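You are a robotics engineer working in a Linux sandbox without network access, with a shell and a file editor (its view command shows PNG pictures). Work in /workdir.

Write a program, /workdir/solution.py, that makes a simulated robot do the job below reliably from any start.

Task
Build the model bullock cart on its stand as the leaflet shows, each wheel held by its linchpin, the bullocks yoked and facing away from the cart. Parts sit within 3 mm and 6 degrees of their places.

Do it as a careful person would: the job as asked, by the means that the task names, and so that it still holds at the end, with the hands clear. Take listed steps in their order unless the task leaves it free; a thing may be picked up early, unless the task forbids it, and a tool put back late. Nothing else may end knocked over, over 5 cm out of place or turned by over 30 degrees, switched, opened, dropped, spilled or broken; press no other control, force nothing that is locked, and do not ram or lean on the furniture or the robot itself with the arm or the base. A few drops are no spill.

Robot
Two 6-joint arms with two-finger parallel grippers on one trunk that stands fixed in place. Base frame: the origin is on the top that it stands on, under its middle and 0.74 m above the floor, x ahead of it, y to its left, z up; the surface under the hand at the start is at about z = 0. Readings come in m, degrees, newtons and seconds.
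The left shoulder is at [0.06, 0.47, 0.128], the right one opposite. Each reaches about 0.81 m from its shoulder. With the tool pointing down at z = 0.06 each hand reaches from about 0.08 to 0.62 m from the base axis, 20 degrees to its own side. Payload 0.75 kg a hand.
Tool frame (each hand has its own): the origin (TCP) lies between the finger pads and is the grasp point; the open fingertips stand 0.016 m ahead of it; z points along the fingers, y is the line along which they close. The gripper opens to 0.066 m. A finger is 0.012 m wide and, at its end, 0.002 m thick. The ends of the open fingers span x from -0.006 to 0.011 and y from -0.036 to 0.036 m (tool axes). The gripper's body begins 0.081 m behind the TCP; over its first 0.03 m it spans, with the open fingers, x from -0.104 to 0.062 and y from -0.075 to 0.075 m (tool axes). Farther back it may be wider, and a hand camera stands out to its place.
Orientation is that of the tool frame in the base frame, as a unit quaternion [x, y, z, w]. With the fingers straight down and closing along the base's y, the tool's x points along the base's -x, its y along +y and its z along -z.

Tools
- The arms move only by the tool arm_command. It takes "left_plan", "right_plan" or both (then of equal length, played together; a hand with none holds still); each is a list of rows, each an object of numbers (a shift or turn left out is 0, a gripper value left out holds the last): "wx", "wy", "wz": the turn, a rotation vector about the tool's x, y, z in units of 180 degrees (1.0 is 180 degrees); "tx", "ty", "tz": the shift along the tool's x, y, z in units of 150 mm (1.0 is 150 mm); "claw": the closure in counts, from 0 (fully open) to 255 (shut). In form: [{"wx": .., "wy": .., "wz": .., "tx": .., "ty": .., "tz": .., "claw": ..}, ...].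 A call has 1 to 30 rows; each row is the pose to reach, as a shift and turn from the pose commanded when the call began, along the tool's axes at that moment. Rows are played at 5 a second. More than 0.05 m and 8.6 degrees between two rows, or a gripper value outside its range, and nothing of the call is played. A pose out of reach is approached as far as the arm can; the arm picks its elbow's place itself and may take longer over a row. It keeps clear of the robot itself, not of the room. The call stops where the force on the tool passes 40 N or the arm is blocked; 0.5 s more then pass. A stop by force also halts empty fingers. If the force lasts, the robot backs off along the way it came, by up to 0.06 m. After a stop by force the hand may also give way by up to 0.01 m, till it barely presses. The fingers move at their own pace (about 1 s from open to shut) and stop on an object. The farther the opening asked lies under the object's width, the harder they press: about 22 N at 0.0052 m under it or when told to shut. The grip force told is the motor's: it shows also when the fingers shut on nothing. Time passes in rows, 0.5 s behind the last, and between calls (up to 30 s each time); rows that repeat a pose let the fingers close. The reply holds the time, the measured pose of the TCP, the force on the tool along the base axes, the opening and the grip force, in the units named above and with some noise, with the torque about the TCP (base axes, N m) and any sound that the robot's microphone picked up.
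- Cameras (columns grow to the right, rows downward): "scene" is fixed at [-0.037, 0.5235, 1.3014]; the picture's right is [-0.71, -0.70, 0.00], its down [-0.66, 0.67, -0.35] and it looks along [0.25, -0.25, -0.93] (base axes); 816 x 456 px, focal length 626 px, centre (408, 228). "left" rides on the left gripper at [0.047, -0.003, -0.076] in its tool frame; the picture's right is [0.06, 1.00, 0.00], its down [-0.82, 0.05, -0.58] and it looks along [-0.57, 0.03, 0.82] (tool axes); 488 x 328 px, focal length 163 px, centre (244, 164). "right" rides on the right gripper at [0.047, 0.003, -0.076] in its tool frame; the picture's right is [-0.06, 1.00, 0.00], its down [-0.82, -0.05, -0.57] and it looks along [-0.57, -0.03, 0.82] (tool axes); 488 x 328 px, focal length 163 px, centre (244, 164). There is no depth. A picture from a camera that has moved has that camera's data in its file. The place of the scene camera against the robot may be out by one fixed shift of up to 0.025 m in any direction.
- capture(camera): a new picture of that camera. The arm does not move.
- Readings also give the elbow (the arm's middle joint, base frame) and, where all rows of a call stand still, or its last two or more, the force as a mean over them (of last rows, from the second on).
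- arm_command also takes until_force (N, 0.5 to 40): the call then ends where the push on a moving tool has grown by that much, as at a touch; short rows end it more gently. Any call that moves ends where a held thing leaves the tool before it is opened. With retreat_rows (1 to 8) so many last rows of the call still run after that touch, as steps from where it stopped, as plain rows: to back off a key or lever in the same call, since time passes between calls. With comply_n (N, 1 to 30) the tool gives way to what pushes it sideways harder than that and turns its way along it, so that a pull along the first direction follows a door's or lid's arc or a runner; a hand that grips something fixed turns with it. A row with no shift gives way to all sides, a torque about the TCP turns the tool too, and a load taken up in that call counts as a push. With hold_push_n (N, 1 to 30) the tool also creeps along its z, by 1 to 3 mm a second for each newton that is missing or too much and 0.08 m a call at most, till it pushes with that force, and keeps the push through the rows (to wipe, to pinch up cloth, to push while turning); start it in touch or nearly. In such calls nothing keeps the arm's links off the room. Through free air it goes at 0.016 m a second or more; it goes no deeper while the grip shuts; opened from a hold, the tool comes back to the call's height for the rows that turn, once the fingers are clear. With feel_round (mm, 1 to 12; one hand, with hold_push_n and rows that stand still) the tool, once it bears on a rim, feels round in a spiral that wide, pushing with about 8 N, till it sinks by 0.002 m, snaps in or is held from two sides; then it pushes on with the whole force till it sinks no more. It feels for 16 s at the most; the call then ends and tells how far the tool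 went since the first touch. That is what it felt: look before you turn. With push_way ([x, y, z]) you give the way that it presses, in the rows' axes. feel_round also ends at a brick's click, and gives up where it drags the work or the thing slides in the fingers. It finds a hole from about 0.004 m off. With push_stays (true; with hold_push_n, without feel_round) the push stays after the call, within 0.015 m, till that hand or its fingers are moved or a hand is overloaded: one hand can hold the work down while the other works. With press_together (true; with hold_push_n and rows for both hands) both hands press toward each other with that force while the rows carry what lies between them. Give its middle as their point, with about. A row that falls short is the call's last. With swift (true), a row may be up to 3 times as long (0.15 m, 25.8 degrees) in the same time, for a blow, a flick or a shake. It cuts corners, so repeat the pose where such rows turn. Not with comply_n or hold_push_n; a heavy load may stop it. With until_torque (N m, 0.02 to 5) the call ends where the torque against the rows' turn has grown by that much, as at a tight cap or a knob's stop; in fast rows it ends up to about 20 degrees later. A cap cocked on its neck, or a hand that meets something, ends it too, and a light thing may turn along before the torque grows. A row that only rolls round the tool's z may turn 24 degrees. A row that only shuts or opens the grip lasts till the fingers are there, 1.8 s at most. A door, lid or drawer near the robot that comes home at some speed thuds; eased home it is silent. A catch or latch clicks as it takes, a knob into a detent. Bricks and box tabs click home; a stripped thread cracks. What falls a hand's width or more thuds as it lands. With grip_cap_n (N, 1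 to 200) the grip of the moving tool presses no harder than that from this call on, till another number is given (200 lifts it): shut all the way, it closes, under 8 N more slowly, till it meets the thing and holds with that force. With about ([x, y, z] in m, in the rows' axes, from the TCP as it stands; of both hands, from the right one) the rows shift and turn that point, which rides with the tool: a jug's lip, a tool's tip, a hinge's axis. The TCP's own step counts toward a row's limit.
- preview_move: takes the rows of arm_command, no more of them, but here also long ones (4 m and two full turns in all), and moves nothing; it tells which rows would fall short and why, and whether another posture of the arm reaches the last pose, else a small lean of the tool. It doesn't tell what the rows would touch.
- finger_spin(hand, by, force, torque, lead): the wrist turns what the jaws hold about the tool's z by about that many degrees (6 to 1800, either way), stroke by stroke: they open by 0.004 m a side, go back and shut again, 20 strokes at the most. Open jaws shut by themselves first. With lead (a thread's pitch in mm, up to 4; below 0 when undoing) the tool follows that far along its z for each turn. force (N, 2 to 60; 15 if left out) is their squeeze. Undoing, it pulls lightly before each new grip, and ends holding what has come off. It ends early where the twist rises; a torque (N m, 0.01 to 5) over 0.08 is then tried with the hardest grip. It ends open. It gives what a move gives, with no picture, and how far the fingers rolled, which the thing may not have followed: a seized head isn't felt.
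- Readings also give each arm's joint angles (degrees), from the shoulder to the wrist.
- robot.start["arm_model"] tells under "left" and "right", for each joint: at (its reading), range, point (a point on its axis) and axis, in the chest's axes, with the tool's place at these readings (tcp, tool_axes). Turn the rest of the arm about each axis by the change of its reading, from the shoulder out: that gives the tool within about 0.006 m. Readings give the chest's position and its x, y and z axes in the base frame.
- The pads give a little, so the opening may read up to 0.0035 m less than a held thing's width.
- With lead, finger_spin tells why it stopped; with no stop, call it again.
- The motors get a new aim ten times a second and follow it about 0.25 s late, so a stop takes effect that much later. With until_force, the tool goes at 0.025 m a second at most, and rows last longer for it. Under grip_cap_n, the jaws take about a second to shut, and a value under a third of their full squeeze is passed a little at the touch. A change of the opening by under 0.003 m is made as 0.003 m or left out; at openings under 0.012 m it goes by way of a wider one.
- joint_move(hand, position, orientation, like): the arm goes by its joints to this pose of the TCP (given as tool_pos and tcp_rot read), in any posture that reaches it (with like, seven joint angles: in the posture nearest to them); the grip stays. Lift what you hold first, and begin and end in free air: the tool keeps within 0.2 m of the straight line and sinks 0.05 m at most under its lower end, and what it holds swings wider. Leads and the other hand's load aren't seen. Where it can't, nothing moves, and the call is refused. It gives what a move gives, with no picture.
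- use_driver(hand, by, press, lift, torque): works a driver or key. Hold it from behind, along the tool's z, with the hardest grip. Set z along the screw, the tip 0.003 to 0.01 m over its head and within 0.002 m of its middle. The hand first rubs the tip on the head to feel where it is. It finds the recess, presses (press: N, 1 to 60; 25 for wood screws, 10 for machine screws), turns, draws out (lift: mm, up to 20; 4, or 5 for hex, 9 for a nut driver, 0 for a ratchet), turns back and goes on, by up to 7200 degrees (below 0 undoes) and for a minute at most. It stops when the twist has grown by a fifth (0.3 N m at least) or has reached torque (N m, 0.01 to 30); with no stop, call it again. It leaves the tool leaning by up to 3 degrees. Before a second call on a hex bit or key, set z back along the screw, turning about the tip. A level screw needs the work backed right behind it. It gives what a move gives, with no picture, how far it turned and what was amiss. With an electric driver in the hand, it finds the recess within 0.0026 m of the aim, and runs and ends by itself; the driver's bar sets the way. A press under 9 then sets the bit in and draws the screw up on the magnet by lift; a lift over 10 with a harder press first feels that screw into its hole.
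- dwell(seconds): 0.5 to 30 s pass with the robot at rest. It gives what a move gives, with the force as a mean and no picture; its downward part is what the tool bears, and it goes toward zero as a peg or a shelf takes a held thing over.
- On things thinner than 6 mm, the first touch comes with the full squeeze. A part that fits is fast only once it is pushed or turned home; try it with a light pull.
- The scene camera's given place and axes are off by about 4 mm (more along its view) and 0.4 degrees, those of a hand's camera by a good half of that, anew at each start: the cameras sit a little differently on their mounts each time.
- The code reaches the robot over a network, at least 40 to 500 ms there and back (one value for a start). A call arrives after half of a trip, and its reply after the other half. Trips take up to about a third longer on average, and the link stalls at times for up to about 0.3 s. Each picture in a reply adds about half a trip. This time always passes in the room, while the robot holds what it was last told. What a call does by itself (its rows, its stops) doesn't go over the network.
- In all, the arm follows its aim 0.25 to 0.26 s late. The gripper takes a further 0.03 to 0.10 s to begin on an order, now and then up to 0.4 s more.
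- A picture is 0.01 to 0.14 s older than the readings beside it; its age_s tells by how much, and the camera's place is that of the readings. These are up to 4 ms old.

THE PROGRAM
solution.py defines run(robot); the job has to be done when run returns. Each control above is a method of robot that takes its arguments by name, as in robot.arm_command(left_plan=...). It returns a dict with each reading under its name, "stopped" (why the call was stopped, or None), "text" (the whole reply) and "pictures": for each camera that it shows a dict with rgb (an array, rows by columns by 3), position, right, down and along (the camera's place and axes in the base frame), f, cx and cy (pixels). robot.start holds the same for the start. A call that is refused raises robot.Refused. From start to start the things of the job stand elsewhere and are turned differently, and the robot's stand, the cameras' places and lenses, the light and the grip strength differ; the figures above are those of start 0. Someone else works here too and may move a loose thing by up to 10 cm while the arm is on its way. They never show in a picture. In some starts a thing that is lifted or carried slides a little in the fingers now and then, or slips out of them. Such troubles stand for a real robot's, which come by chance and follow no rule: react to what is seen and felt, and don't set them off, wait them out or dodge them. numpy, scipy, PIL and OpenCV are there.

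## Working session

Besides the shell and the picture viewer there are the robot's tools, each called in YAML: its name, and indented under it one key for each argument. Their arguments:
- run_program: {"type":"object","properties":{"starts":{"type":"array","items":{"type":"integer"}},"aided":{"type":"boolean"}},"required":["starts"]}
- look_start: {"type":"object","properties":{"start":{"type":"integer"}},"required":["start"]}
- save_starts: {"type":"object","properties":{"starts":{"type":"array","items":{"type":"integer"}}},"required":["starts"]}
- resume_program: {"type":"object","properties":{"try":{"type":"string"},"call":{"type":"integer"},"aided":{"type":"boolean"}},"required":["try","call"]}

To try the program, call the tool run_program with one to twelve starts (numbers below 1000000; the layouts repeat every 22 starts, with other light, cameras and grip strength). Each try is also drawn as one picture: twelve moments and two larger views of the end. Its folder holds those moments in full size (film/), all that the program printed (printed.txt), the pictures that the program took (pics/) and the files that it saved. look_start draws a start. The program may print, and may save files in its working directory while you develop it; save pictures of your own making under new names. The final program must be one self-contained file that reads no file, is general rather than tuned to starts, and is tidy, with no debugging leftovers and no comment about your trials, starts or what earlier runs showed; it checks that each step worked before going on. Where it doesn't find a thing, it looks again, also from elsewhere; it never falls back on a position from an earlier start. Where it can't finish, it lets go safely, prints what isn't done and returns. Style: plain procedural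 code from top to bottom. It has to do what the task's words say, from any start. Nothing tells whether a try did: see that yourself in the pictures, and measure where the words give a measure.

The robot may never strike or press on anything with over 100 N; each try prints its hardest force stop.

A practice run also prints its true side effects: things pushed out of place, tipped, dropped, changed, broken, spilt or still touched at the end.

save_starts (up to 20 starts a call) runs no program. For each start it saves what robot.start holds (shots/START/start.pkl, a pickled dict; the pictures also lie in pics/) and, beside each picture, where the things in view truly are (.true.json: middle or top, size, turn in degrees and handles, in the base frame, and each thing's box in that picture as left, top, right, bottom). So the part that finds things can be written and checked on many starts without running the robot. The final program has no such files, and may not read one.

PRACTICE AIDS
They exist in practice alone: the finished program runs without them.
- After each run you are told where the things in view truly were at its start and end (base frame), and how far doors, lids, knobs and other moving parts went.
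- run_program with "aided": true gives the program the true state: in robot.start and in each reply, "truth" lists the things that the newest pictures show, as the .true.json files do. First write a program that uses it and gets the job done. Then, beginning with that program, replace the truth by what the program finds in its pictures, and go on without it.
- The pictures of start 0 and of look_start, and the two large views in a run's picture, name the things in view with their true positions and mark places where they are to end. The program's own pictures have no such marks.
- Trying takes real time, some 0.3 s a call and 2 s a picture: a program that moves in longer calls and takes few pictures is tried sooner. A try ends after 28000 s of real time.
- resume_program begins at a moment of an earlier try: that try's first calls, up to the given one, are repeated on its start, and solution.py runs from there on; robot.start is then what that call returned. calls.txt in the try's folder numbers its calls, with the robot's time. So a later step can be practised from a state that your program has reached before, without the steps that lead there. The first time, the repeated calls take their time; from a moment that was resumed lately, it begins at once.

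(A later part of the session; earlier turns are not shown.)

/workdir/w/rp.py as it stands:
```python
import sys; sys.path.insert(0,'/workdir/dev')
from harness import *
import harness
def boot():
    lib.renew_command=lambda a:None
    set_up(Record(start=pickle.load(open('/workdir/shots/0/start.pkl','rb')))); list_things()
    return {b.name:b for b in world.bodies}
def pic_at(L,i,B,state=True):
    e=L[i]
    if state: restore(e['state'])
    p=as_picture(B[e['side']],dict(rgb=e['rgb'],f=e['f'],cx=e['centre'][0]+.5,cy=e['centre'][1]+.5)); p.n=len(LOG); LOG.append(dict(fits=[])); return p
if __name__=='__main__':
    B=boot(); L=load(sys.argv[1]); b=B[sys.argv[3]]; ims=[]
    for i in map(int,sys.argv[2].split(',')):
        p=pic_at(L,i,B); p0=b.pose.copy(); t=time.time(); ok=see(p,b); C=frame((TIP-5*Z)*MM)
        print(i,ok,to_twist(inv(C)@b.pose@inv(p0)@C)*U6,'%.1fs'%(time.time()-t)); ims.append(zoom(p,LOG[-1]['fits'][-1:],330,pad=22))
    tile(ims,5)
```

run_program:
  starts: [87,45,74,80,61,44,46,47,48,49,50,51]
  aided: true

```text
start 87: the program ran to its end; ended at 3215 s after 3935 calls; force stops 0; side effects: none; picture: runs/097_start87/film.png
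truly, at the start (base frame, m): cart stand middle [0.306, 0.183, 0.04], turned -90.0 degrees; cart wheel middle [0.405, 0.525, 0.044], turned 0.0 degrees; cart side rail middle [0.377, -0.121, 0.026], turned -92.0 degrees; cart wheel middle [0.405, 0.45, 0.044], turned 0.0 degrees; brass linchpin middle [0.193, 0.476, 0.006], turned -12.0 degrees; cart side rail middle [0.374, -0.176, 0.026], turned -92.0 degrees; white toy bullock middle [0.394, 0.37, 0.047], turned -90.0 degrees; black toy bullock middle [0.378, -0.062, 0.047], turned -92.0 degrees; cart bed middle [0.316, 0.006, 0.035], turned -92.0 degrees; cart yoke middle [0.227, -0.12, 0.027], turned -92.0 degrees; green peg doll middle [0.251, 0.627, 0.021], turned -111.0 degrees; cart body board middle [0.309, -0.074, 0.011], turned -92.0 degrees; green cloth middle [0.388, -0.278, 0.024], its own corners [[0.388, -0.267, 0.001], [0.304, -0.326, 0.002], [0.439, -0.246, 0.033], [0.515, -0.295, 0.001]], 17% lying open; cart leaflet middle [0.605, 0.209, 0.133], turned -90.0 degrees; yellow plug middle [0.259, -0.392, 0.02], turned -90.0 degrees; yellow lead middle [0.381, -0.413, 0.016]
truly, at the end (base frame, m): cart stand middle [0.306, 0.183, 0.04], turned -90.0 degrees; cart wheel middle [0.371, 0.227, 0.057], turned -180.0 degrees; brass linchpin middle [0.159, 0.53, 0.006], turned 13.0 degrees; cart side rail middle [0.377, -0.121, 0.026], turned -92.0 degrees; cart wheel middle [0.371, 0.139, 0.057], turned 0.0 degrees; cart side rail middle [0.374, -0.176, 0.026], turned -92.0 degrees; white toy bullock middle [0.397, 0.368, 0.047], turned -90.0 degrees; black toy bullock middle [0.378, -0.062, 0.047], turned -92.0 degrees; cart bed middle [0.316, 0.006, 0.035], turned -92.0 degrees; cart yoke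 middle [0.227, -0.12, 0.027], turned -92.0 degrees; green peg doll middle [0.251, 0.627, 0.021], turned -111.0 degrees; yellow plug middle [0.259, -0.434, 0.02], turned -90.0 degrees; yellow plug middle [0.259, -0.392, 0.02], turned -90.0 degrees; green plug middle [0.259, -0.476, 0.02], turned -90.0 degrees; cart wheel board middle [0.347, 0.448, 0.007], turned -90.0 degrees; green plug middle [0.259, -0.518, 0.02], turned -90.0 degrees
[132] looking for left linchpin
[177] looking for left linchpin
[219] looking for left linchpin
[261] looking for left linchpin
[300] looking for left linchpin
[344] looking for left linchpin
[386] looking for left linchpin
[427] looking for left linchpin
[469] looking for left linchpin
[510] looking for left linchpin
[551] looking for left linchpin
[593] looking for left linchpin
[632] looking for left linchpin
[673] looking for left linchpin
[797] no way to take the left linchpin
[906] no way to take the left linchpin
[1000] no way to take the left linchpin
[1114] no way to take the left linchpin
[1220] no way to take the left linchpin
[1323] no way to take the left linchpin
[1490] no way to take the left linchpin
[1603] no way to take the left linchpin
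[1707] no way to take the left linchpin
[1796] no way to take the left linchpin
[1899] no way to take the left linchpin
[1995] no way to take the left linchpin
[2279] no way to take the right linchpin
[2369] no way to take the right linchpin
[2482] no way to take the right linchpin
[2589] no way to take the right linchpin
[2681] no way to take the right linchpin
[2786] no way to take the right linchpin
[2926] no way to take the right linchpin
[3028] no way to take the right linchpin
[3136] no way to take the right linchpin
[3250] no way to take the right linchpin
[3353] no way to take the right linchpin
[3457] no way to take the right linchpin
[3601] no way to take the right linchpin
[3726] no way to take the right linchpin
[3822] no way to take the right linchpin
[3933] no way to take the right linchpin
Stopped: no way to take the right linchpin
Not in place: right linchpin, white bullock, black bullock, bed, left rail, right rail, doll, yoke

start 45: the program ran to its end; ended at 2456 s after 1121 calls; force stops 0; side effects: none; picture: runs/097_start45/film.png
truly, at the start (base frame, m): cart stand middle [0.306, 0.19, 0.04], turned -95.0 degrees; cart wheel middle [0.405, 0.525, 0.044], turned 0.0 degrees; brass linchpin middle [0.215, 0.528, 0.023], turned -164.0 degrees; cart side rail middle [0.396, -0.107, 0.026], turned -94.0 degrees; cart wheel middle [0.405, 0.45, 0.044], turned 0.0 degrees; brass linchpin middle [0.194, 0.403, 0.006], turned -180.0 degrees; cart side rail middle [0.392, -0.162, 0.026], turned -94.0 degrees; white toy bullock middle [0.394, 0.37, 0.047], turned -90.0 degrees; black toy bullock middle [0.399, -0.047, 0.047], turned -94.0 degrees; cart bed middle [0.339, 0.022, 0.035], turned -94.0 degrees; cart yoke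 middle [0.246, -0.102, 0.027], turned -94.0 degrees; green peg doll middle [0.219, 0.594, 0.021], turned -124.0 degrees; cart body board middle [0.329, -0.057, 0.011], turned -94.0 degrees; green cloth middle [0.388, -0.278, 0.024], its own corners [[0.388, -0.267, 0.001], [0.304, -0.326, 0.002], [0.439, -0.246, 0.033], [0.515, -0.295, 0.001]], 17% lying open; yellow plug middle [0.259, -0.392, 0.02], turned -90.0 degrees; cart leaflet middle [0.603, 0.222, 0.133], turned -92.0 degrees
truly, at the end (base frame, m): cart stand middle [0.306, 0.188, 0.04], turned -96.0 degrees; cart wheel middle [0.376, 0.225, 0.057], turned 174.0 degrees; brass linchpin middle [0.365, 0.122, 0.068], turned -92.0 degrees; cart side rail middle [0.379, 0.158, 0.094], turned -96.0 degrees; cart wheel middle [0.366, 0.137, 0.057], turned -6.0 degrees; brass linchpin middle [0.377, 0.241, 0.068], turned -81.0 degrees; cart side rail middle [0.384, 0.201, 0.094], turned -96.0 degrees; white toy bullock middle [0.227, 0.229, 0.051], turned -96.0 degrees; black toy bullock middle [0.221, 0.165, 0.051], turned -96.0 degrees; cart bed middle [0.316, 0.187, 0.081], turned -96.0 degrees; cart yoke middle [0.21, 0.199, 0.085], turned -96.0 degrees; green peg doll middle [0.321, 0.187, 0.093], turned 6.0 degrees; yellow plug middle [0.259, -0.434, 0.02], turned -90.0 degrees; yellow plug middle [0.259, -0.392, 0.02], turned -90.0 degrees; green plug middle [0.259, -0.476, 0.02], turned -90.0 degrees; green plug middle [0.259, -0.518, 0.02], turned -90.0 degrees
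[142] looking for left linchpin
[204] the left arm was stopped on its way
[204] looking for left linchpin
[258] looking for left linchpin
[312] no way to take the right linchpin
[314] no way to take the right linchpin
[318] no way to take the right linchpin
[334] no way to take the right linchpin
[336] no way to take the right linchpin
[340] no way to take the right linchpin
[680] miss bed 10.20
[793] the left rail is not in its place
[985] miss doll 7.67
[1043] miss yoke 12.94
The cart is built.

start 74: the program ran to its end; ended at 2383 s after 1143 calls; force stops 0; side effects: none; picture: runs/097_start74/film.png
truly, at the start (base frame, m): cart stand middle [0.313, 0.203, 0.04], turned -95.0 degrees; cart wheel middle [0.397, 0.523, 0.044], turned 1.0 degrees; brass linchpin middle [0.31, 0.524, 0.02], turned -15.0 degrees; cart side rail middle [0.4, -0.089, 0.026], turned -84.0 degrees; cart wheel middle [0.399, 0.448, 0.044], turned 1.0 degrees; brass linchpin middle [0.258, 0.465, 0.023], turned -89.0 degrees; cart side rail middle [0.406, -0.144, 0.026], turned -84.0 degrees; white toy bullock middle [0.39, 0.368, 0.047], turned -89.0 degrees; black toy bullock middle [0.393, -0.03, 0.047], turned -84.0 degrees; cart bed middle [0.322, 0.028, 0.035], turned -84.0 degrees; cart yoke middle [0.252, -0.11, 0.027], turned -84.0 degrees; green peg doll middle [0.382, 0.611, 0.021], turned -102.0 degrees; cart body board middle [0.326, -0.052, 0.011], turned -84.0 degrees; green cloth middle [0.388, -0.278, 0.024], its own corners [[0.388, -0.267, 0.001], [0.304, -0.326, 0.002], [0.439, -0.246, 0.033], [0.515, -0.295, 0.001]], 17% lying open; cart leaflet middle [0.603, 0.141, 0.133], turned -90.0 degrees; yellow plug middle [0.259, -0.392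, 0.02], turned -90.0 degrees
truly, at the end (base frame, m): cart stand middle [0.313, 0.203, 0.04], turned -95.0 degrees; cart side rail middle [0.39, 0.219, 0.094], turned 85.0 degrees; cart wheel middle [0.373, 0.153, 0.057], turned -5.0 degrees; cart side rail middle [0.385, 0.175, 0.094], turned 84.0 degrees; white toy bullock middle [0.233, 0.244, 0.051], turned -95.0 degrees; black toy bullock middle [0.228, 0.179, 0.051], turned -95.0 degrees; cart bed middle [0.322, 0.203, 0.081], turned -96.0 degrees; cart yoke middle [0.216, 0.214, 0.085], turned -95.0 degrees; green peg doll middle [0.327, 0.203, 0.093], turned 41.0 degrees; yellow plug middle [0.259, -0.434, 0.02], turned -90.0 degrees; yellow plug middle [0.259, -0.392, 0.02], turned -90.0 degrees; green plug middle [0.259, -0.476, 0.02], turned -90.0 degrees; green plug middle [0.259, -0.518, 0.02], turned -90.0 degrees; yellow lead middle [0.381, -0.413, 0.016]; narrow lead board middle [0.355, -0.455, 0.007], turned -90.0 degrees; cart wheel board middle [0.349, 0.459, 0.007], turned -99.0 degrees
[210] looking for right linchpin
[229] looking for right linchpin
[249] looking for right linchpin
[270] looking for right linchpin
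[291] looking for right linchpin
[313] looking for right linchpin
[333] looking for right linchpin
[355] looking for right linchpin
[374] looking for right linchpin
[395] looking for right linchpin
[415] looking for right linchpin
[434] looking for right linchpin
[454] looking for right linchpin
[474] looking for right linchpin
[493] looking for right linchpin
[513] looking for right linchpin
[588] looking for right linchpin
The cart is built.

start 80: the program ran to its end; ended at 1446 s after 774 calls; force stops 0; side effects: none; picture: runs/097_start80/film.png
truly, at the start (base frame, m): cart stand middle [0.327, 0.197, 0.04], turned -91.0 degrees; cart wheel middle [0.393, 0.521, 0.044], turned 1.0 degrees; brass linchpin middle [0.237, 0.608, 0.006], turned -137.0 degrees; cart side rail middle [0.403, -0.085, 0.026], turned -88.0 degrees; cart wheel middle [0.394, 0.446, 0.044], turned 1.0 degrees; brass linchpin middle [0.218, 0.465, 0.02], turned 97.0 degrees; cart side rail middle [0.405, -0.14, 0.026], turned -88.0 degrees; white toy bullock middle [0.384, 0.366, 0.047], turned -89.0 degrees; black toy bullock middle [0.401, -0.026, 0.047], turned -88.0 degrees; cart bed middle [0.333, 0.037, 0.035], turned -88.0 degrees; cart yoke middle [0.254, -0.096, 0.027], turned -88.0 degrees; green peg doll middle [0.254, 0.394, 0.025], turned -89.0 degrees; cart body board middle [0.332, -0.043, 0.011], turned -88.0 degrees; green cloth middle [0.388, -0.278, 0.024], its own corners [[0.387, -0.268, 0.001], [0.304, -0.326, 0.002], [0.439, -0.246, 0.033], [0.515, -0.295, 0.001]], 17% lying open; cart wheel board middle [0.334, 0.445, 0.007], turned -89.0 degrees; cart leaflet middle [0.61, 0.19, 0.133], turned -90.0 degrees
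truly, at the end (base frame, m): cart stand middle [0.327, 0.197, 0.04], turned -91.0 degrees; cart wheel middle [0.392, 0.152, 0.057], turned 179.0 degrees; cart side rail middle [0.403, 0.218, 0.094], turned 90.0 degrees; cart wheel middle [0.393, 0.241, 0.057], turned 179.0 degrees; cart side rail middle [0.403, 0.174, 0.094], turned 90.0 degrees; white toy bullock middle [0.245, 0.23, 0.051], turned -91.0 degrees; black toy bullock middle [0.245, 0.165, 0.051], turned -91.0 degrees; cart bed middle [0.337, 0.196, 0.081], turned -90.0 degrees; cart yoke middle [0.231, 0.196, 0.085], turned -90.0 degrees; green peg doll middle [0.342, 0.196, 0.093], turned 107.0 degrees; yellow plug middle [0.259, -0.434, 0.02], turned -90.0 degrees; yellow plug middle [0.259, -0.392, 0.02], turned -90.0 degrees; green plug middle [0.259, -0.476, 0.02], turned -90.0 degrees; cart wheel board middle [0.334, 0.451, 0.007], turned -93.0 degrees; green plug middle [0.259, -0.518, 0.02], turned -90.0 degrees; narrow lead board middle [0.355, -0.455, 0.007], turned -90.0 degrees
[154] looking for left linchpin
[200] looking for left linchpin
[237] looking for left linchpin
The cart is built.

start 61: the program ran to its end; ended at 2074 s after 1010 calls; force stops 0; side effects: none; picture: runs/097_start61/film.png
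truly, at the start (base frame, m): cart stand middle [0.333, 0.206, 0.04], turned -90.0 degrees; cart wheel middle [0.373, 0.514, 0.044], turned -3.0 degrees; brass linchpin middle [0.206, 0.532, 0.02], turned -178.0 degrees; cart side rail middle [0.4, -0.084, 0.026], turned -93.0 degrees; cart wheel middle [0.369, 0.44, 0.044], turned -3.0 degrees; brass linchpin middle [0.245, 0.397, 0.02], turned 134.0 degrees; cart side rail middle [0.396, -0.139, 0.026], turned -93.0 degrees; white toy bullock middle [0.354, 0.36, 0.047], turned -93.0 degrees; black toy bullock middle [0.402, -0.024, 0.047], turned -93.0 degrees; cart bed middle [0.341, 0.045, 0.035], turned -93.0 degrees; cart yoke middle [0.25, -0.08, 0.027], turned -93.0 degrees; green peg doll middle [0.363, 0.65, 0.021], turned -80.0 degrees; cart body board middle [0.332, -0.035, 0.011], turned -93.0 degrees; cart leaflet middle [0.603, 0.252, 0.133], turned -89.0 degrees; green cloth middle [0.388, -0.278, 0.024], its own corners [[0.387, -0.268, 0.001], [0.304, -0.326, 0.002], [0.439, -0.246, 0.033], [0.515, -0.295, 0.001]], 17% lying open; cart wheel board middle [0.309, 0.444, 0.007], turned -94.0 degrees
truly, at the end (base frame, m): cart stand middle [0.333, 0.206, 0.04], turned -90.0 degrees; cart wheel middle [0.398, 0.162, 0.057], turned 0.0 degrees; cart side rail middle [0.408, 0.229, 0.094], turned -89.0 degrees; cart wheel middle [0.398, 0.251, 0.057], turned -180.0 degrees; brass linchpin middle [0.399, 0.147, 0.068], turned -131.0 degrees; cart side rail middle [0.409, 0.185, 0.094], turned 91.0 degrees; white toy bullock middle [0.25, 0.237, 0.051], turned -90.0 degrees; black toy bullock middle [0.251, 0.174, 0.051], turned -90.0 degrees; cart bed middle [0.343, 0.205, 0.081], turned -89.0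 degrees; cart yoke middle [0.236, 0.203, 0.085], turned 91.0 degrees; green peg doll middle [0.348, 0.205, 0.093], turned 30.0 degrees; yellow plug middle [0.259, -0.434, 0.02], turned -90.0 degrees; yellow plug middle [0.259, -0.392, 0.02], turned -90.0 degrees; green plug middle [0.259, -0.476, 0.02], turned -90.0 degrees; cart wheel board middle [0.313, 0.427, 0.007], turned -94.0 degrees; green plug middle [0.259, -0.518, 0.02], turned -90.0 degrees
[219] looking for right linchpin
[240] looking for right linchpin
[261] looking for right linchpin
[338] looking for right linchpin
[365] looking for right linchpin
[387] looking for right linchpin
[465] looking for right linchpin
The cart is built.

start 44: the program ran to its end; ended at 1451 s after 715 calls; force stops 0; side effects: none; picture: runs/097_start44/film.png
truly, at the start (base frame, m): cart stand middle [0.328, 0.199, 0.04], turned -86.0 degrees; cart wheel middle [0.405, 0.525, 0.044], turned 0.0 degrees; brass linchpin middle [0.191, 0.578, 0.006], turned 168.0 degrees; cart side rail middle [0.416, -0.087, 0.026], turned -91.0 degrees; cart wheel middle [0.405, 0.45, 0.044], turned 0.0 degrees; brass linchpin middle [0.265, 0.47, 0.023], turned -90.0 degrees; cart side rail middle [0.415, -0.142, 0.026], turned -91.0 degrees; white toy bullock middle [0.394, 0.37, 0.047], turned -90.0 degrees; black toy bullock middle [0.417, -0.027, 0.047], turned -91.0 degrees; cart bed middle [0.354, 0.04, 0.035], turned -91.0 degrees; cart yoke middle [0.266, -0.088, 0.027], turned -91.0 degrees; green peg doll middle [0.183, 0.403, 0.021], turned -133.0 degrees; cart body board middle [0.347, -0.04, 0.011], turned -91.0 degrees; green cloth middle [0.388, -0.278, 0.024], its own corners [[0.387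, -0.268, 0.001], [0.304, -0.326, 0.002], [0.439, -0.246, 0.033], [0.515, -0.295, 0.001]], 17% lying open; cart leaflet middle [0.607, 0.179, 0.133], turned -91.0 degrees; yellow plug middle [0.259, -0.392, 0.02], turned -90.0 degrees
truly, at the end (base frame, m): cart stand middle [0.328, 0.199, 0.04], turned -86.0 degrees; cart wheel middle [0.389, 0.248, 0.057], turned -173.0 degrees; brass linchpin middle [0.388, 0.263, 0.068], turned -13.0 degrees; cart side rail middle [0.402, 0.226, 0.094], turned 93.0 degrees; white toy bullock middle [0.243, 0.225, 0.051], turned -86.0 degrees; black toy bullock middle [0.248, 0.161, 0.051], turned -86.0 degrees; cart bed middle [0.338, 0.201, 0.081], turned -87.0 degrees; cart yoke middle [0.232, 0.196, 0.085], turned 93.0 degrees; green peg doll middle [0.342, 0.202, 0.093], turned 83.0 degrees; yellow plug middle [0.259, -0.434, 0.02], turned -90.0 degrees; yellow plug middle [0.259, -0.392, 0.02], turned -90.0 degrees; green plug middle [0.259, -0.476, 0.02], turned -90.0 degrees; green plug middle [0.259, -0.518, 0.02], turned -90.0 degrees; cart wheel board middle [0.345, 0.45, 0.007], turned -90.0 degrees; yellow lead middle [0.381, -0.413, 0.016]; narrow lead board middle [0.355, -0.455, 0.007], turned -90.0 degrees
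The cart is built.

start 46: the program ran to its end; ended at 2135 s after 884 calls; force stops 0; side effects: none; picture: runs/097_start46/film.png
truly, at the start (base frame, m): cart stand middle [0.316, 0.206, 0.04], turned -85.0 degrees; cart wheel middle [0.405, 0.525, 0.044], turned 0.0 degrees; brass linchpin middle [0.209, 0.56, 0.02], turned -42.0 degrees; cart side rail middle [0.411, -0.116, 0.026], turned -89.0 degrees; cart wheel middle [0.405, 0.45, 0.044], turned 0.0 degrees; brass linchpin middle [0.195, 0.461, 0.006], turned 5.0 degrees; cart side rail middle [0.412, -0.171, 0.026], turned -89.0 degrees; white toy bullock middle [0.394, 0.37, 0.047], turned -90.0 degrees; black toy bullock middle [0.41, -0.056, 0.047], turned -89.0 degrees; cart bed middle [0.344, 0.008, 0.035], turned -89.0 degrees; cart yoke middle [0.261, -0.124, 0.027], turned -89.0 degrees; green peg doll middle [0.233, 0.616, 0.021], turned 3.0 degrees; cart body board middle [0.34, -0.072, 0.011], turned -89.0 degrees; green cloth middle [0.388, -0.278, 0.024], its own corners [[0.387, -0.268, 0.001], [0.304, -0.326, 0.002], [0.439, -0.246, 0.033], [0.515, -0.295, 0.001]], 17% lying open; cart leaflet middle [0.605, 0.2, 0.133], turned -90.0 degrees; yellow plug middle [0.259, -0.392, 0.02], turned -90.0 degrees
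truly, at the end (base frame, m): cart stand middle [0.316, 0.206, 0.04], turned -85.0 degrees; cart side rail middle [0.393, 0.191, 0.094], turned 95.0 degrees; cart wheel middle [0.384, 0.168, 0.057], turned -175.0 degrees; white toy bullock middle [0.231, 0.231, 0.051], turned -85.0 degrees; black toy bullock middle [0.236, 0.167, 0.051], turned -85.0 degrees; cart bed middle [0.326, 0.207, 0.081], turned -85.0 degrees; cart yoke middle [0.219, 0.198, 0.085], turned 95.0 degrees; yellow plug middle [0.259, -0.434, 0.02], turned -90.0 degrees; yellow plug middle [0.259, -0.392, 0.02], turned -90.0 degrees; green plug middle [0.259, -0.476, 0.02], turned -90.0 degrees; green plug middle [0.259, -0.518, 0.02], turned -90.0 degrees; cart wheel board middle [0.345, 0.45, 0.007], turned -90.0 degrees; narrow lead board middle [0.355, -0.455, 0.007], turned -90.0 degrees; yellow lead middle [0.381, -0.413, 0.016]; green lead middle [0.381, -0.497, 0.016]; green cloth middle [0.388, -0.278, 0.024], its own corners [[0.387, -0.268, 0.001], [0.304, -0.326, 0.002], [0.439, -0.246, 0.033], [0.515, -0.295, 0.001]], 17% lying open
[181] miss left linchpin 12.07
[190] miss left linchpin 11.92
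[447] something is in the way of the left hand
The cart is built.

start 47: the program ran to its end; ended at 677 s after 236 calls; force stops 0; side effects: none; picture: runs/097_start47/film.png
truly, at the start (base frame, m): cart stand middle [0.325, 0.208, 0.04], turned -83.0 degrees; cart wheel middle [0.405, 0.525, 0.044], turned 0.0 degrees; brass linchpin middle [0.214, 0.62, 0.006], turned -34.0 degrees; cart side rail middle [0.375, -0.112, 0.026], turned -89.0 degrees; cart wheel middle [0.405, 0.45, 0.044], turned 0.0 degrees; brass linchpin middle [0.191, 0.448, 0.006], turned 3.0 degrees; cart side rail middle [0.375, -0.167, 0.026], turned -89.0 degrees; white toy bullock middle [0.394, 0.37, 0.047], turned -90.0 degrees; black toy bullock middle [0.374, -0.052, 0.047], turned -89.0 degrees; cart bed middle [0.308, 0.012, 0.035], turned -89.0 degrees; cart yoke middle [0.225, -0.118, 0.027], turned -89.0 degrees; green peg doll middle [0.398, 0.641, 0.021], turned 108.0 degrees; cart body board middle [0.304, -0.068, 0.011], turned -89.0 degrees; green cloth middle [0.388, -0.278, 0.024], its own corners [[0.388, -0.267, 0.001], [0.304, -0.326, 0.002], [0.439, -0.246, 0.033], [0.515, -0.295, 0.001]], 17% lying open; cart leaflet middle [0.6, 0.144, 0.133], turned -91.0 degrees; cart wheel board middle [0.345, 0.45, 0.007], turned -90.0 degrees
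truly, at the end (base frame, m): cart stand middle [0.325, 0.208, 0.04], turned -83.0 degrees; cart wheel middle [0.405, 0.525, 0.044], turned 0.0 degrees; brass linchpin middle [0.214, 0.62, 0.006], turned -34.0 degrees; cart side rail middle [0.375, -0.112, 0.026], turned -89.0 degrees; cart wheel middle [0.405, 0.45, 0.044], turned 0.0 degrees; brass linchpin middle [0.191, 0.448, 0.006], turned 3.0 degrees; cart side rail middle [0.375, -0.167, 0.026], turned -89.0 degrees; white toy bullock middle [0.394, 0.37, 0.047], turned -90.0 degrees; black toy bullock middle [0.374, -0.052, 0.047], turned -89.0 degrees; cart bed middle [0.308, 0.012, 0.035], turned -89.0 degrees; cart yoke middle [0.225, -0.118, 0.027], turned -89.0 degrees; green peg doll middle [0.398, 0.641, 0.021], turned 108.0 degrees; yellow plug middle [0.259, -0.434, 0.02], turned -90.0 degrees; yellow plug middle [0.259, -0.392, 0.02], turned -90.0 degrees; green plug middle [0.259, -0.476, 0.02], turned -90.0 degrees; green plug middle [0.259, -0.518, 0.02], turned -90.0 degrees
Stopped: the left linchpin is nowhere to be seen
Not in place: left wheel, right wheel, left linchpin, right linchpin, white bullock, black bullock, bed, left rail, right rail, doll, yoke

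start 48: the program ran to its end; ended at 1815 s after 951 calls; force stops 0; side effects: none; picture: runs/097_start48/film.png
truly, at the start (base frame, m): cart stand middle [0.344, 0.19, 0.04], turned -95.0 degrees; cart wheel middle [0.405, 0.525, 0.044], turned 0.0 degrees; brass linchpin middle [0.292, 0.599, 0.006], turned 34.0 degrees; cart side rail middle [0.409, -0.106, 0.026], turned -88.0 degrees; cart wheel middle [0.405, 0.45, 0.044], turned 0.0 degrees; brass linchpin middle [0.191, 0.495, 0.006], turned 173.0 degrees; cart side rail middle [0.411, -0.161, 0.026], turned -88.0 degrees; white toy bullock middle [0.394, 0.37, 0.047], turned -90.0 degrees; black toy bullock middle [0.407, -0.046, 0.047], turned -88.0 degrees; cart bed middle [0.34, 0.017, 0.035], turned -88.0 degrees; cart yoke middle [0.26, -0.115, 0.027], turned -88.0 degrees; green peg doll middle [0.194, 0.544, 0.021], turned 98.0 degrees; cart body board middle [0.338, -0.063, 0.011], turned -88.0 degrees; green cloth middle [0.388, -0.278, 0.024], its own corners [[0.387, -0.268, 0.001], [0.304, -0.326, 0.002], [0.439, -0.246, 0.033], [0.515, -0.295, 0.001]], 17% lying open; cart leaflet middle [0.607, 0.204, 0.133], turned -91.0 degrees; yellow plug middle [0.259, -0.392, 0.02], turned -90.0 degrees
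truly, at the end (base frame, m): cart stand middle [0.344, 0.19, 0.04], turned -95.0 degrees; cart wheel middle [0.412, 0.23, 0.057], turned -5.0 degrees; brass linchpin middle [0.414, 0.244, 0.068], turned -91.0 degrees; cart side rail middle [0.421, 0.205, 0.094], turned 84.0 degrees; cart side rail middle [0.417, 0.162, 0.094], turned 84.0 degrees; white toy bullock middle [0.264, 0.229, 0.051], turned -95.0 degrees; black toy bullock middle [0.259, 0.165, 0.051], turned -95.0 degrees; cart bed middle [0.353, 0.19, 0.081], turned -96.0 degrees; cart yoke middle [0.247, 0.201, 0.085], turned 84.0 degrees; yellow plug middle [0.259, -0.434, 0.02], turned -90.0 degrees; yellow plug middle [0.259, -0.392, 0.02], turned -90.0 degrees; green plug middle [0.259, -0.476, 0.02], turned -90.0 degrees; cart wheel board middle [0.345, 0.45, 0.007], turned -90.0 degrees; green plug middle [0.259, -0.518, 0.02], turned -90.0 degrees; yellow lead middle [0.381, -0.413, 0.016]; narrow lead board middle [0.355, -0.455, 0.007], turned -90.0 degrees
[177] the left arm was stopped near its goal
[292] miss left linchpin 11.31
[369] no way to seat the right linchpin
[369] no way to seat the right linchpin
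[369] no way to seat the right linchpin
[386] looking for right linchpin
The cart is built.

start 49: the program ran to its end; ended at 1182 s after 567 calls; force stops 0; side effects: none; picture: runs/097_start49/film.png
truly, at the start (base frame, m): cart stand middle [0.335, 0.168, 0.04], turned -88.0 degrees; cart wheel middle [0.405, 0.475, 0.044], turned 0.0 degrees; brass linchpin middle [0.247, 0.537, 0.006], turned -101.0 degrees; cart side rail middle [0.365, -0.139, 0.026], turned -79.0 degrees; cart wheel middle [0.405, 0.4, 0.044], turned 0.0 degrees; brass linchpin middle [0.174, 0.415, 0.006], turned 142.0 degrees; cart side rail middle [0.375, -0.193, 0.026], turned -79.0 degrees; white toy bullock middle [0.394, 0.32, 0.047], turned -90.0 degrees; black toy bullock middle [0.353, -0.08, 0.047], turned -79.0 degrees; cart bed middle [0.277, -0.029, 0.035], turned -79.0 degrees; cart yoke middle [0.218, -0.172, 0.027], turned -79.0 degrees; green peg doll middle [0.39, 0.543, 0.021], turned 131.0 degrees; cart body board middle [0.287, -0.108, 0.011], turned -79.0 degrees; green cloth middle [0.388, -0.328, 0.024], its own corners [[0.388, -0.317, 0.001], [0.304, -0.376, 0.002], [0.439, -0.296, 0.033], [0.515, -0.345, 0.001]], 17% lying open; cart leaflet middle [0.601, 0.113, 0.133], turned -90.0 degrees; cart wheel board middle [0.345, 0.4, 0.007], turned -90.0 degrees
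truly, at the end (base frame, m): cart stand middle [0.335, 0.168, 0.04], turned -88.0 degrees; cart wheel middle [0.398, 0.214, 0.057], turned -178.0 degrees; brass linchpin middle [0.26, 0.534, 0.006], turned -103.0 degrees; cart side rail middle [0.365, -0.139, 0.026], turned -79.0 degrees; cart side rail middle [0.375, -0.193, 0.026], turned -79.0 degrees; white toy bullock middle [0.396, 0.32, 0.047], turned -89.0 degrees; black toy bullock middle [0.353, -0.08, 0.047], turned -79.0 degrees; cart bed middle [0.277, -0.029, 0.035], turned -79.0 degrees; cart yoke middle [0.218, -0.172, 0.027], turned -79.0 degrees; green peg doll middle [0.39, 0.543, 0.021], turned 131.0 degrees; yellow plug middle [0.259, -0.442, 0.02], turned -90.0 degrees; yellow plug middle [0.259, -0.484, 0.02], turned -90.0 degrees; cart wheel board middle [0.345, 0.399, 0.007], turned -89.0 degrees; green plug middle [0.259, -0.526, 0.02], turned -90.0 degrees; yellow lead middle [0.381, -0.463, 0.016]; narrow lead board middle [0.355, -0.505, 0.007], turned -90.0 degrees
[203] the left linchpin is not where it was
[207] looking for left linchpin
[363] the fingers missed the right linchpin
[377] the fingers missed the right linchpin
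[379] no way to take the right linchpin
[395] no way to take the right linchpin
[397] no way to take the right linchpin
[399] no way to take the right linchpin
[461] no way to take the right linchpin
[463] no way to take the right linchpin
[465] no way to take the right linchpin
[479] no way to take the right linchpin
[481] no way to take the right linchpin
[483] no way to take the right linchpin
[545] no way to take the right linchpin
[547] no way to take the right linchpin
[549] no way to take the right linchpin
[565] no way to take the right linchpin
Stopped: no way to take the right linchpin
Not in place: right linchpin, white bullock, black bullock, bed, left rail, right rail, doll, yoke

start 50: the program ran to its end; ended at 1731 s after 871 calls; force stops 0; side effects: none; picture: runs/097_start50/film.png
truly, at the start (base frame, m): cart stand middle [0.322, 0.146, 0.04], turned -90.0 degrees; cart wheel middle [0.405, 0.475, 0.044], turned 0.0 degrees; brass linchpin middle [0.215, 0.569, 0.006], turned -89.0 degrees; cart side rail middle [0.395, -0.157, 0.026], turned -88.0 degrees; cart wheel middle [0.405, 0.4, 0.044], turned 0.0 degrees; brass linchpin middle [0.195, 0.435, 0.006], turned -10.0 degrees; cart side rail middle [0.396, -0.212, 0.026], turned -88.0 degrees; white toy bullock middle [0.394, 0.32, 0.047], turned -90.0 degrees; black toy bullock middle [0.392, -0.097, 0.047], turned -88.0 degrees; cart bed middle [0.326, -0.034, 0.035], turned -88.0 degrees; cart yoke middle [0.245, -0.167, 0.027], turned -88.0 degrees; green peg doll middle [0.266, 0.593, 0.021], turned 29.0 degrees; cart body board middle [0.324, -0.115, 0.011], turned -88.0 degrees; green cloth middle [0.388, -0.328, 0.024], its own corners [[0.388,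 -0.317, 0.001], [0.304, -0.376, 0.002], [0.439, -0.296, 0.033], [0.515, -0.345, 0.001]], 17% lying open; cart leaflet middle [0.605, 0.15, 0.133], turned -90.0 degrees; yellow plug middle [0.259, -0.442, 0.02], turned -90.0 degrees
truly, at the end (base frame, m): cart stand middle [0.322, 0.146, 0.04], turned -90.0 degrees; cart wheel middle [0.387, 0.191, 0.057], turned -180.0 degrees; brass linchpin middle [0.387, 0.087, 0.068], turned 4.0 degrees; cart side rail middle [0.398, 0.169, 0.094], turned 89.0 degrees; cart wheel middle [0.387, 0.102, 0.057], turned 0.0 degrees; cart side rail middle [0.397, 0.124, 0.094], turned -91.0 degrees; white toy bullock middle [0.239, 0.177, 0.051], turned -90.0 degrees; black toy bullock middle [0.239, 0.113, 0.051], turned -90.0 degrees; cart bed middle [0.332, 0.147, 0.081], turned -91.0 degrees; cart yoke middle [0.226, 0.148, 0.085], turned 90.0 degrees; green peg doll middle [0.337, 0.147, 0.093], turned 150.0 degrees; yellow plug middle [0.259, -0.442, 0.02], turned -90.0 degrees; yellow plug middle [0.259, -0.484, 0.02], turned -90.0 degrees; cart wheel board middle [0.345, 0.4, 0.007], turned -90.0 degrees; green plug middle [0.259, -0.526, 0.02], turned -90.0 degrees; yellow lead middle [0.381, -0.463, 0.016]
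[204] miss left linchpin 11.60
[277] the left arm was stopped near its goal
[372] miss right linchpin 11.81
The cart is built.

start 51: the program ran to its end; ended at 1701 s after 771 calls; force stops 0; side effects: none; picture: runs/097_start51/film.png
truly, at the start (base frame, m): cart stand middle [0.315, 0.193, 0.04], turned -89.0 degrees; cart wheel middle [0.405, 0.525, 0.044], turned 0.0 degrees; brass linchpin middle [0.19, 0.601, 0.006], turned -143.0 degrees; cart side rail middle [0.408, -0.102, 0.026], turned -86.0 degrees; cart wheel middle [0.405, 0.45, 0.044], turned 0.0 degrees; brass linchpin middle [0.265, 0.47, 0.023], turned -90.0 degrees; cart side rail middle [0.412, -0.157, 0.026], turned -86.0 degrees; white toy bullock middle [0.394, 0.37, 0.047], turned -90.0 degrees; black toy bullock middle [0.404, -0.042, 0.047], turned -86.0 degrees; cart bed middle [0.335, 0.018, 0.035], turned -86.0 degrees; cart yoke middle [0.259, -0.117, 0.027], turned -86.0 degrees; green peg doll middle [0.295, 0.631, 0.021], turned -43.0 degrees; cart body board middle [0.336, -0.062, 0.011], turned -86.0 degrees; green cloth middle [0.388, -0.278, 0.024], its own corners [[0.387, -0.268, 0.001], [0.304, -0.326, 0.002], [0.439, -0.246, 0.033], [0.515, -0.295, 0.001]], 17% lying open; cart leaflet middle [0.601, 0.168, 0.133], turned -89.0 degrees; yellow plug middle [0.259, -0.392, 0.02], turned -90.0 degrees
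truly, at the end (base frame, m): cart stand middle [0.317, 0.19, 0.04], turned -91.0 degrees; cart wheel middle [0.383, 0.233, 0.057], turned 179.0 degrees; brass linchpin middle [0.383, 0.13, 0.068], turned 139.0 degrees; cart side rail middle [0.393, 0.168, 0.094], turned 89.0 degrees; cart wheel middle [0.382, 0.145, 0.057], turned 179.0 degrees; cart side rail middle [0.394, 0.211, 0.094], turned 90.0 degrees; white toy bullock middle [0.235, 0.223, 0.051], turned -91.0 degrees; black toy bullock middle [0.235, 0.159, 0.051], turned -91.0 degrees; cart bed middle [0.328, 0.19, 0.081], turned -91.0 degrees; cart yoke middle [0.221, 0.191, 0.085], turned 89.0 degrees; green peg doll middle [0.333, 0.19, 0.093], turned 108.0 degrees; yellow plug middle [0.259, -0.434, 0.02], turned -90.0 degrees; yellow plug middle [0.259, -0.392, 0.02], turned -90.0 degrees; green plug middle [0.259, -0.476, 0.02], turned -90.0 degrees; green plug middle [0.259, -0.518, 0.02], turned -90.0 degrees; cart wheel board middle [0.345, 0.45, 0.007], turned -90.0 degrees
[170] the left linchpin has shifted in the fingers
[705] miss yoke 12.83
The cart is built.
```

```bash
cd /workdir; export OMP_NUM_THREADS=1; python3 w/fin.py 097; grep -c . runs/097_start47/notes.txt; grep "identify left linch" runs/097_start47/notes.txt | cut -c1-110 | awk 'NR<=14 || NR%6==0'; grep -h "^END\|END real" runs/097_*/notes.txt
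```

```text
097_start44 whee 0.5/0/0 whee 0.9/0/3 linc 0.6/3/0 linc 0.9/2/0 bull 1.0/0/0 bull 0.6/0/0 bed 1.4/0/1 rail 0.7/0/2 rail 0.9/0/1 doll 2.0/0/0 yoke 4.0/0/1!
097_start45 whee 0.5/0/0 whee 1.0/0/0 linc 0.9/5/0 linc 0.5/3/0 bull 1.0/0/0 bull 0.3/0/0 bed 0.6/0/0 rail 0.9/0/0 rail 1.6/0/0 doll 1.2/0/0 yoke 1.3/0/0
097_start46 whee 1.0/0/0 whee 0.5/0/0 linc 1.6/3/0 linc 0.8/4/0 bull 0.6/0/0 bull 1.1/0/0 bed 0.6/0/0 rail 0.7/0/0 rail 0.8/0/0 doll 1.3/0/0 yoke 0.6/0/0
097_start47 whee -- whee -- linc -- linc -- bull -- bull -- bed -- rail -- rail -- doll -- yoke --
097_start48 whee 1.1/0/0 whee 1.6/0/0 linc 0.8/4/0 linc 0.5/6/0! bull 1.1/0/0 bull 0.6/0/0 bed 0.9/0/1 rail 0.7/0/1 rail 0.7/0/1 doll 1.6/0/0 yoke 2.5/0/1
097_start49 whee 1.9/0/1 whee 1.0/0/0 linc 0.6/3/0 linc -- bull -- bull -- bed -- rail -- rail -- doll -- yoke --
097_start50 whee 0.7/0/0 whee 0.7/0/0 linc 1.1/5/0 linc 0.5/3/0 bull 1.4/0/0 bull 1.4/0/0 bed 1.1/0/1 rail 0.5/0/1 rail 1.5/0/1 doll 1.4/0/0 yoke 2.6/90/0!
097_start51 whee 1.1/0/0 whee 0.7/0/0 linc 2.4/6/0! linc 0.5/3/0 bull 0.7/0/0 bull 0.7/0/0 bed 1.5/0/0 rail 2.0/0/0 rail 1.7/0/1 doll 2.0/0/0 yoke 1.7/0/0
097_start61 whee 0.7/0/0 whee 0.7/0/0 linc 1.5/6/0! linc 1.1/4/0 bull 1.4/0/0 bull 0.0/0/0 bed 1.1/0/1 rail 1.5/0/1 rail 1.1/0/1 doll 1.4/0/0 yoke 3.1/0/1!
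097_start74 whee 1.0/0/0 whee 0.9/0/0 linc 0.8/3/0 linc 1.1/6/0! bull 2.3/0/0 bull 0.9/0/0 bed 0.9/0/1 rail 1.0/0/1 rail 0.9/0/0 doll 1.2/0/0 yoke 2.5/0/0
097_start80 whee 1.1/0/0 whee 0.8/0/0 linc 1.2/4/0 linc 0.5/4/0 bull 0.7/0/0 bull 1.5/0/0 bed 1.0/0/1 rail 1.5/0/1 rail 0.9/0/1 doll 1.3/0/0 yoke 3.1/0/1!
097_start87 whee 0.7/0/0 whee 0.7/0/0 linc 1.1/4/0 linc -- bull -- bull -- bed -- rail -- rail -- doll -- yoke --
73
[50] identify left linchpin False [ 0.5   0.39 -0.35] [ 467.19 -270.56   31.63]
[54] identify left linchpin False [ 0.41  0.21 -0.22 -0.29 -0.41] [ 465.28 -271.71   31.38]
[58] identify left linchpin False [0.44 0.2  0.04 0.03] [188.41 447.82   6.15]
[60] identify left linchpin False [ 0.54  0.2   0.12  0.02 -0.1 ] [188.37 448.03   5.69]
[62] identify left linchpin False [ 0.75 -0.18 -0.28 -0.71] [ 489.34 -285.7    17.96]
[66] identify left linchpin False [ 0.67  0.25  0.07 -0.28] [ 478.39 -277.35   31.47]
[68] identify left linchpin False [ 0.54  0.2   0.12  0.02 -0.1 ] [188.37 448.03   5.69]
[72] identify left linchpin False [ 0.41  0.1   0.01  0.   -0.13] [188.44 448.13   4.83]
[74] identify left linchpin False [ 0.84  0.46 -0.26 -0.45] [ 382.55 -251.8    52.75]
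[78] identify left linchpin False [ 0.2   0.02 -0.1  -0.18 -0.59] [188.47 448.03   5.7 ]
[80] identify left linchpin False [ 0.45  0.21 -0.16 -0.5  -0.51] [189.26 447.34   3.87]
[84] identify left linchpin False [ 0.43  0.39 -0.81 -0.95 -1.68] [ 386.11 -263.88   33.3 ]
[86] identify left linchpin False [ 0.21 -0.06 -0.13 -0.15 -0.24] [188.73 447.75   6.08]
[90] identify left linchpin False [ 0.41  0.1   0.01 -0.13 -0.45] [188.55 448.06   5.01]
[104] identify left linchpin False [ 0.46  0.31  0.25 -0.42 -0.68] [189.2  448.81   5.69]
[122] identify left linchpin False [ 0.44  0.32  0.16 -0.03 -0.5 ] [189.01 448.64   5.76]
[140] identify left linchpin False [ 0.23  0.13 -0.03 -0.55 -1.5 ] [188.56 447.81   0.32]
[158] identify left linchpin False [ 0.65 -0.52 -0.6  -0.82 -2.85] [ 301.98 -263.91   19.3 ]
[176] identify left linchpin False [ 0.32  0.3   0.16 -0.03 -0.5 ] [188.91 448.58   5.6 ]
[194] identify left linchpin False [ 0.04 -0.01 -0.19 -0.4  -0.82] [ 403.51 -250.63   28.63]
[212] identify left linchpin False [ 0.46  0.31  0.25 -0.08 -0.68] [189.16 448.66   5.93]
[232] identify left linchpin False [ 0.33  0.2  -0.06 -0.17 -0.75] [189.4  448.47   5.88]
[715] END real 2519 cpu 387 rss 333 MB
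[1121] END real 3339 cpu 602 rss 385 MB
[884] END real 2847 cpu 402 rss 345 MB
[236] END real 2239 cpu 478 rss 314 MB
[951] END real 2826 cpu 444 rss 347 MB
[567] END real 2856 cpu 640 rss 346 MB
[871] END real 2775 cpu 413 rss 349 MB
[771] END real 2664 cpu 390 rss 338 MB
[1010] END real 2981 cpu 462 rss 361 MB
[1143] END real 3119 cpu 460 rss 383 MB
[774] END real 2569 cpu 397 rss 340 MB
[3935] END real 4346 cpu 1049 rss 456 MB
```

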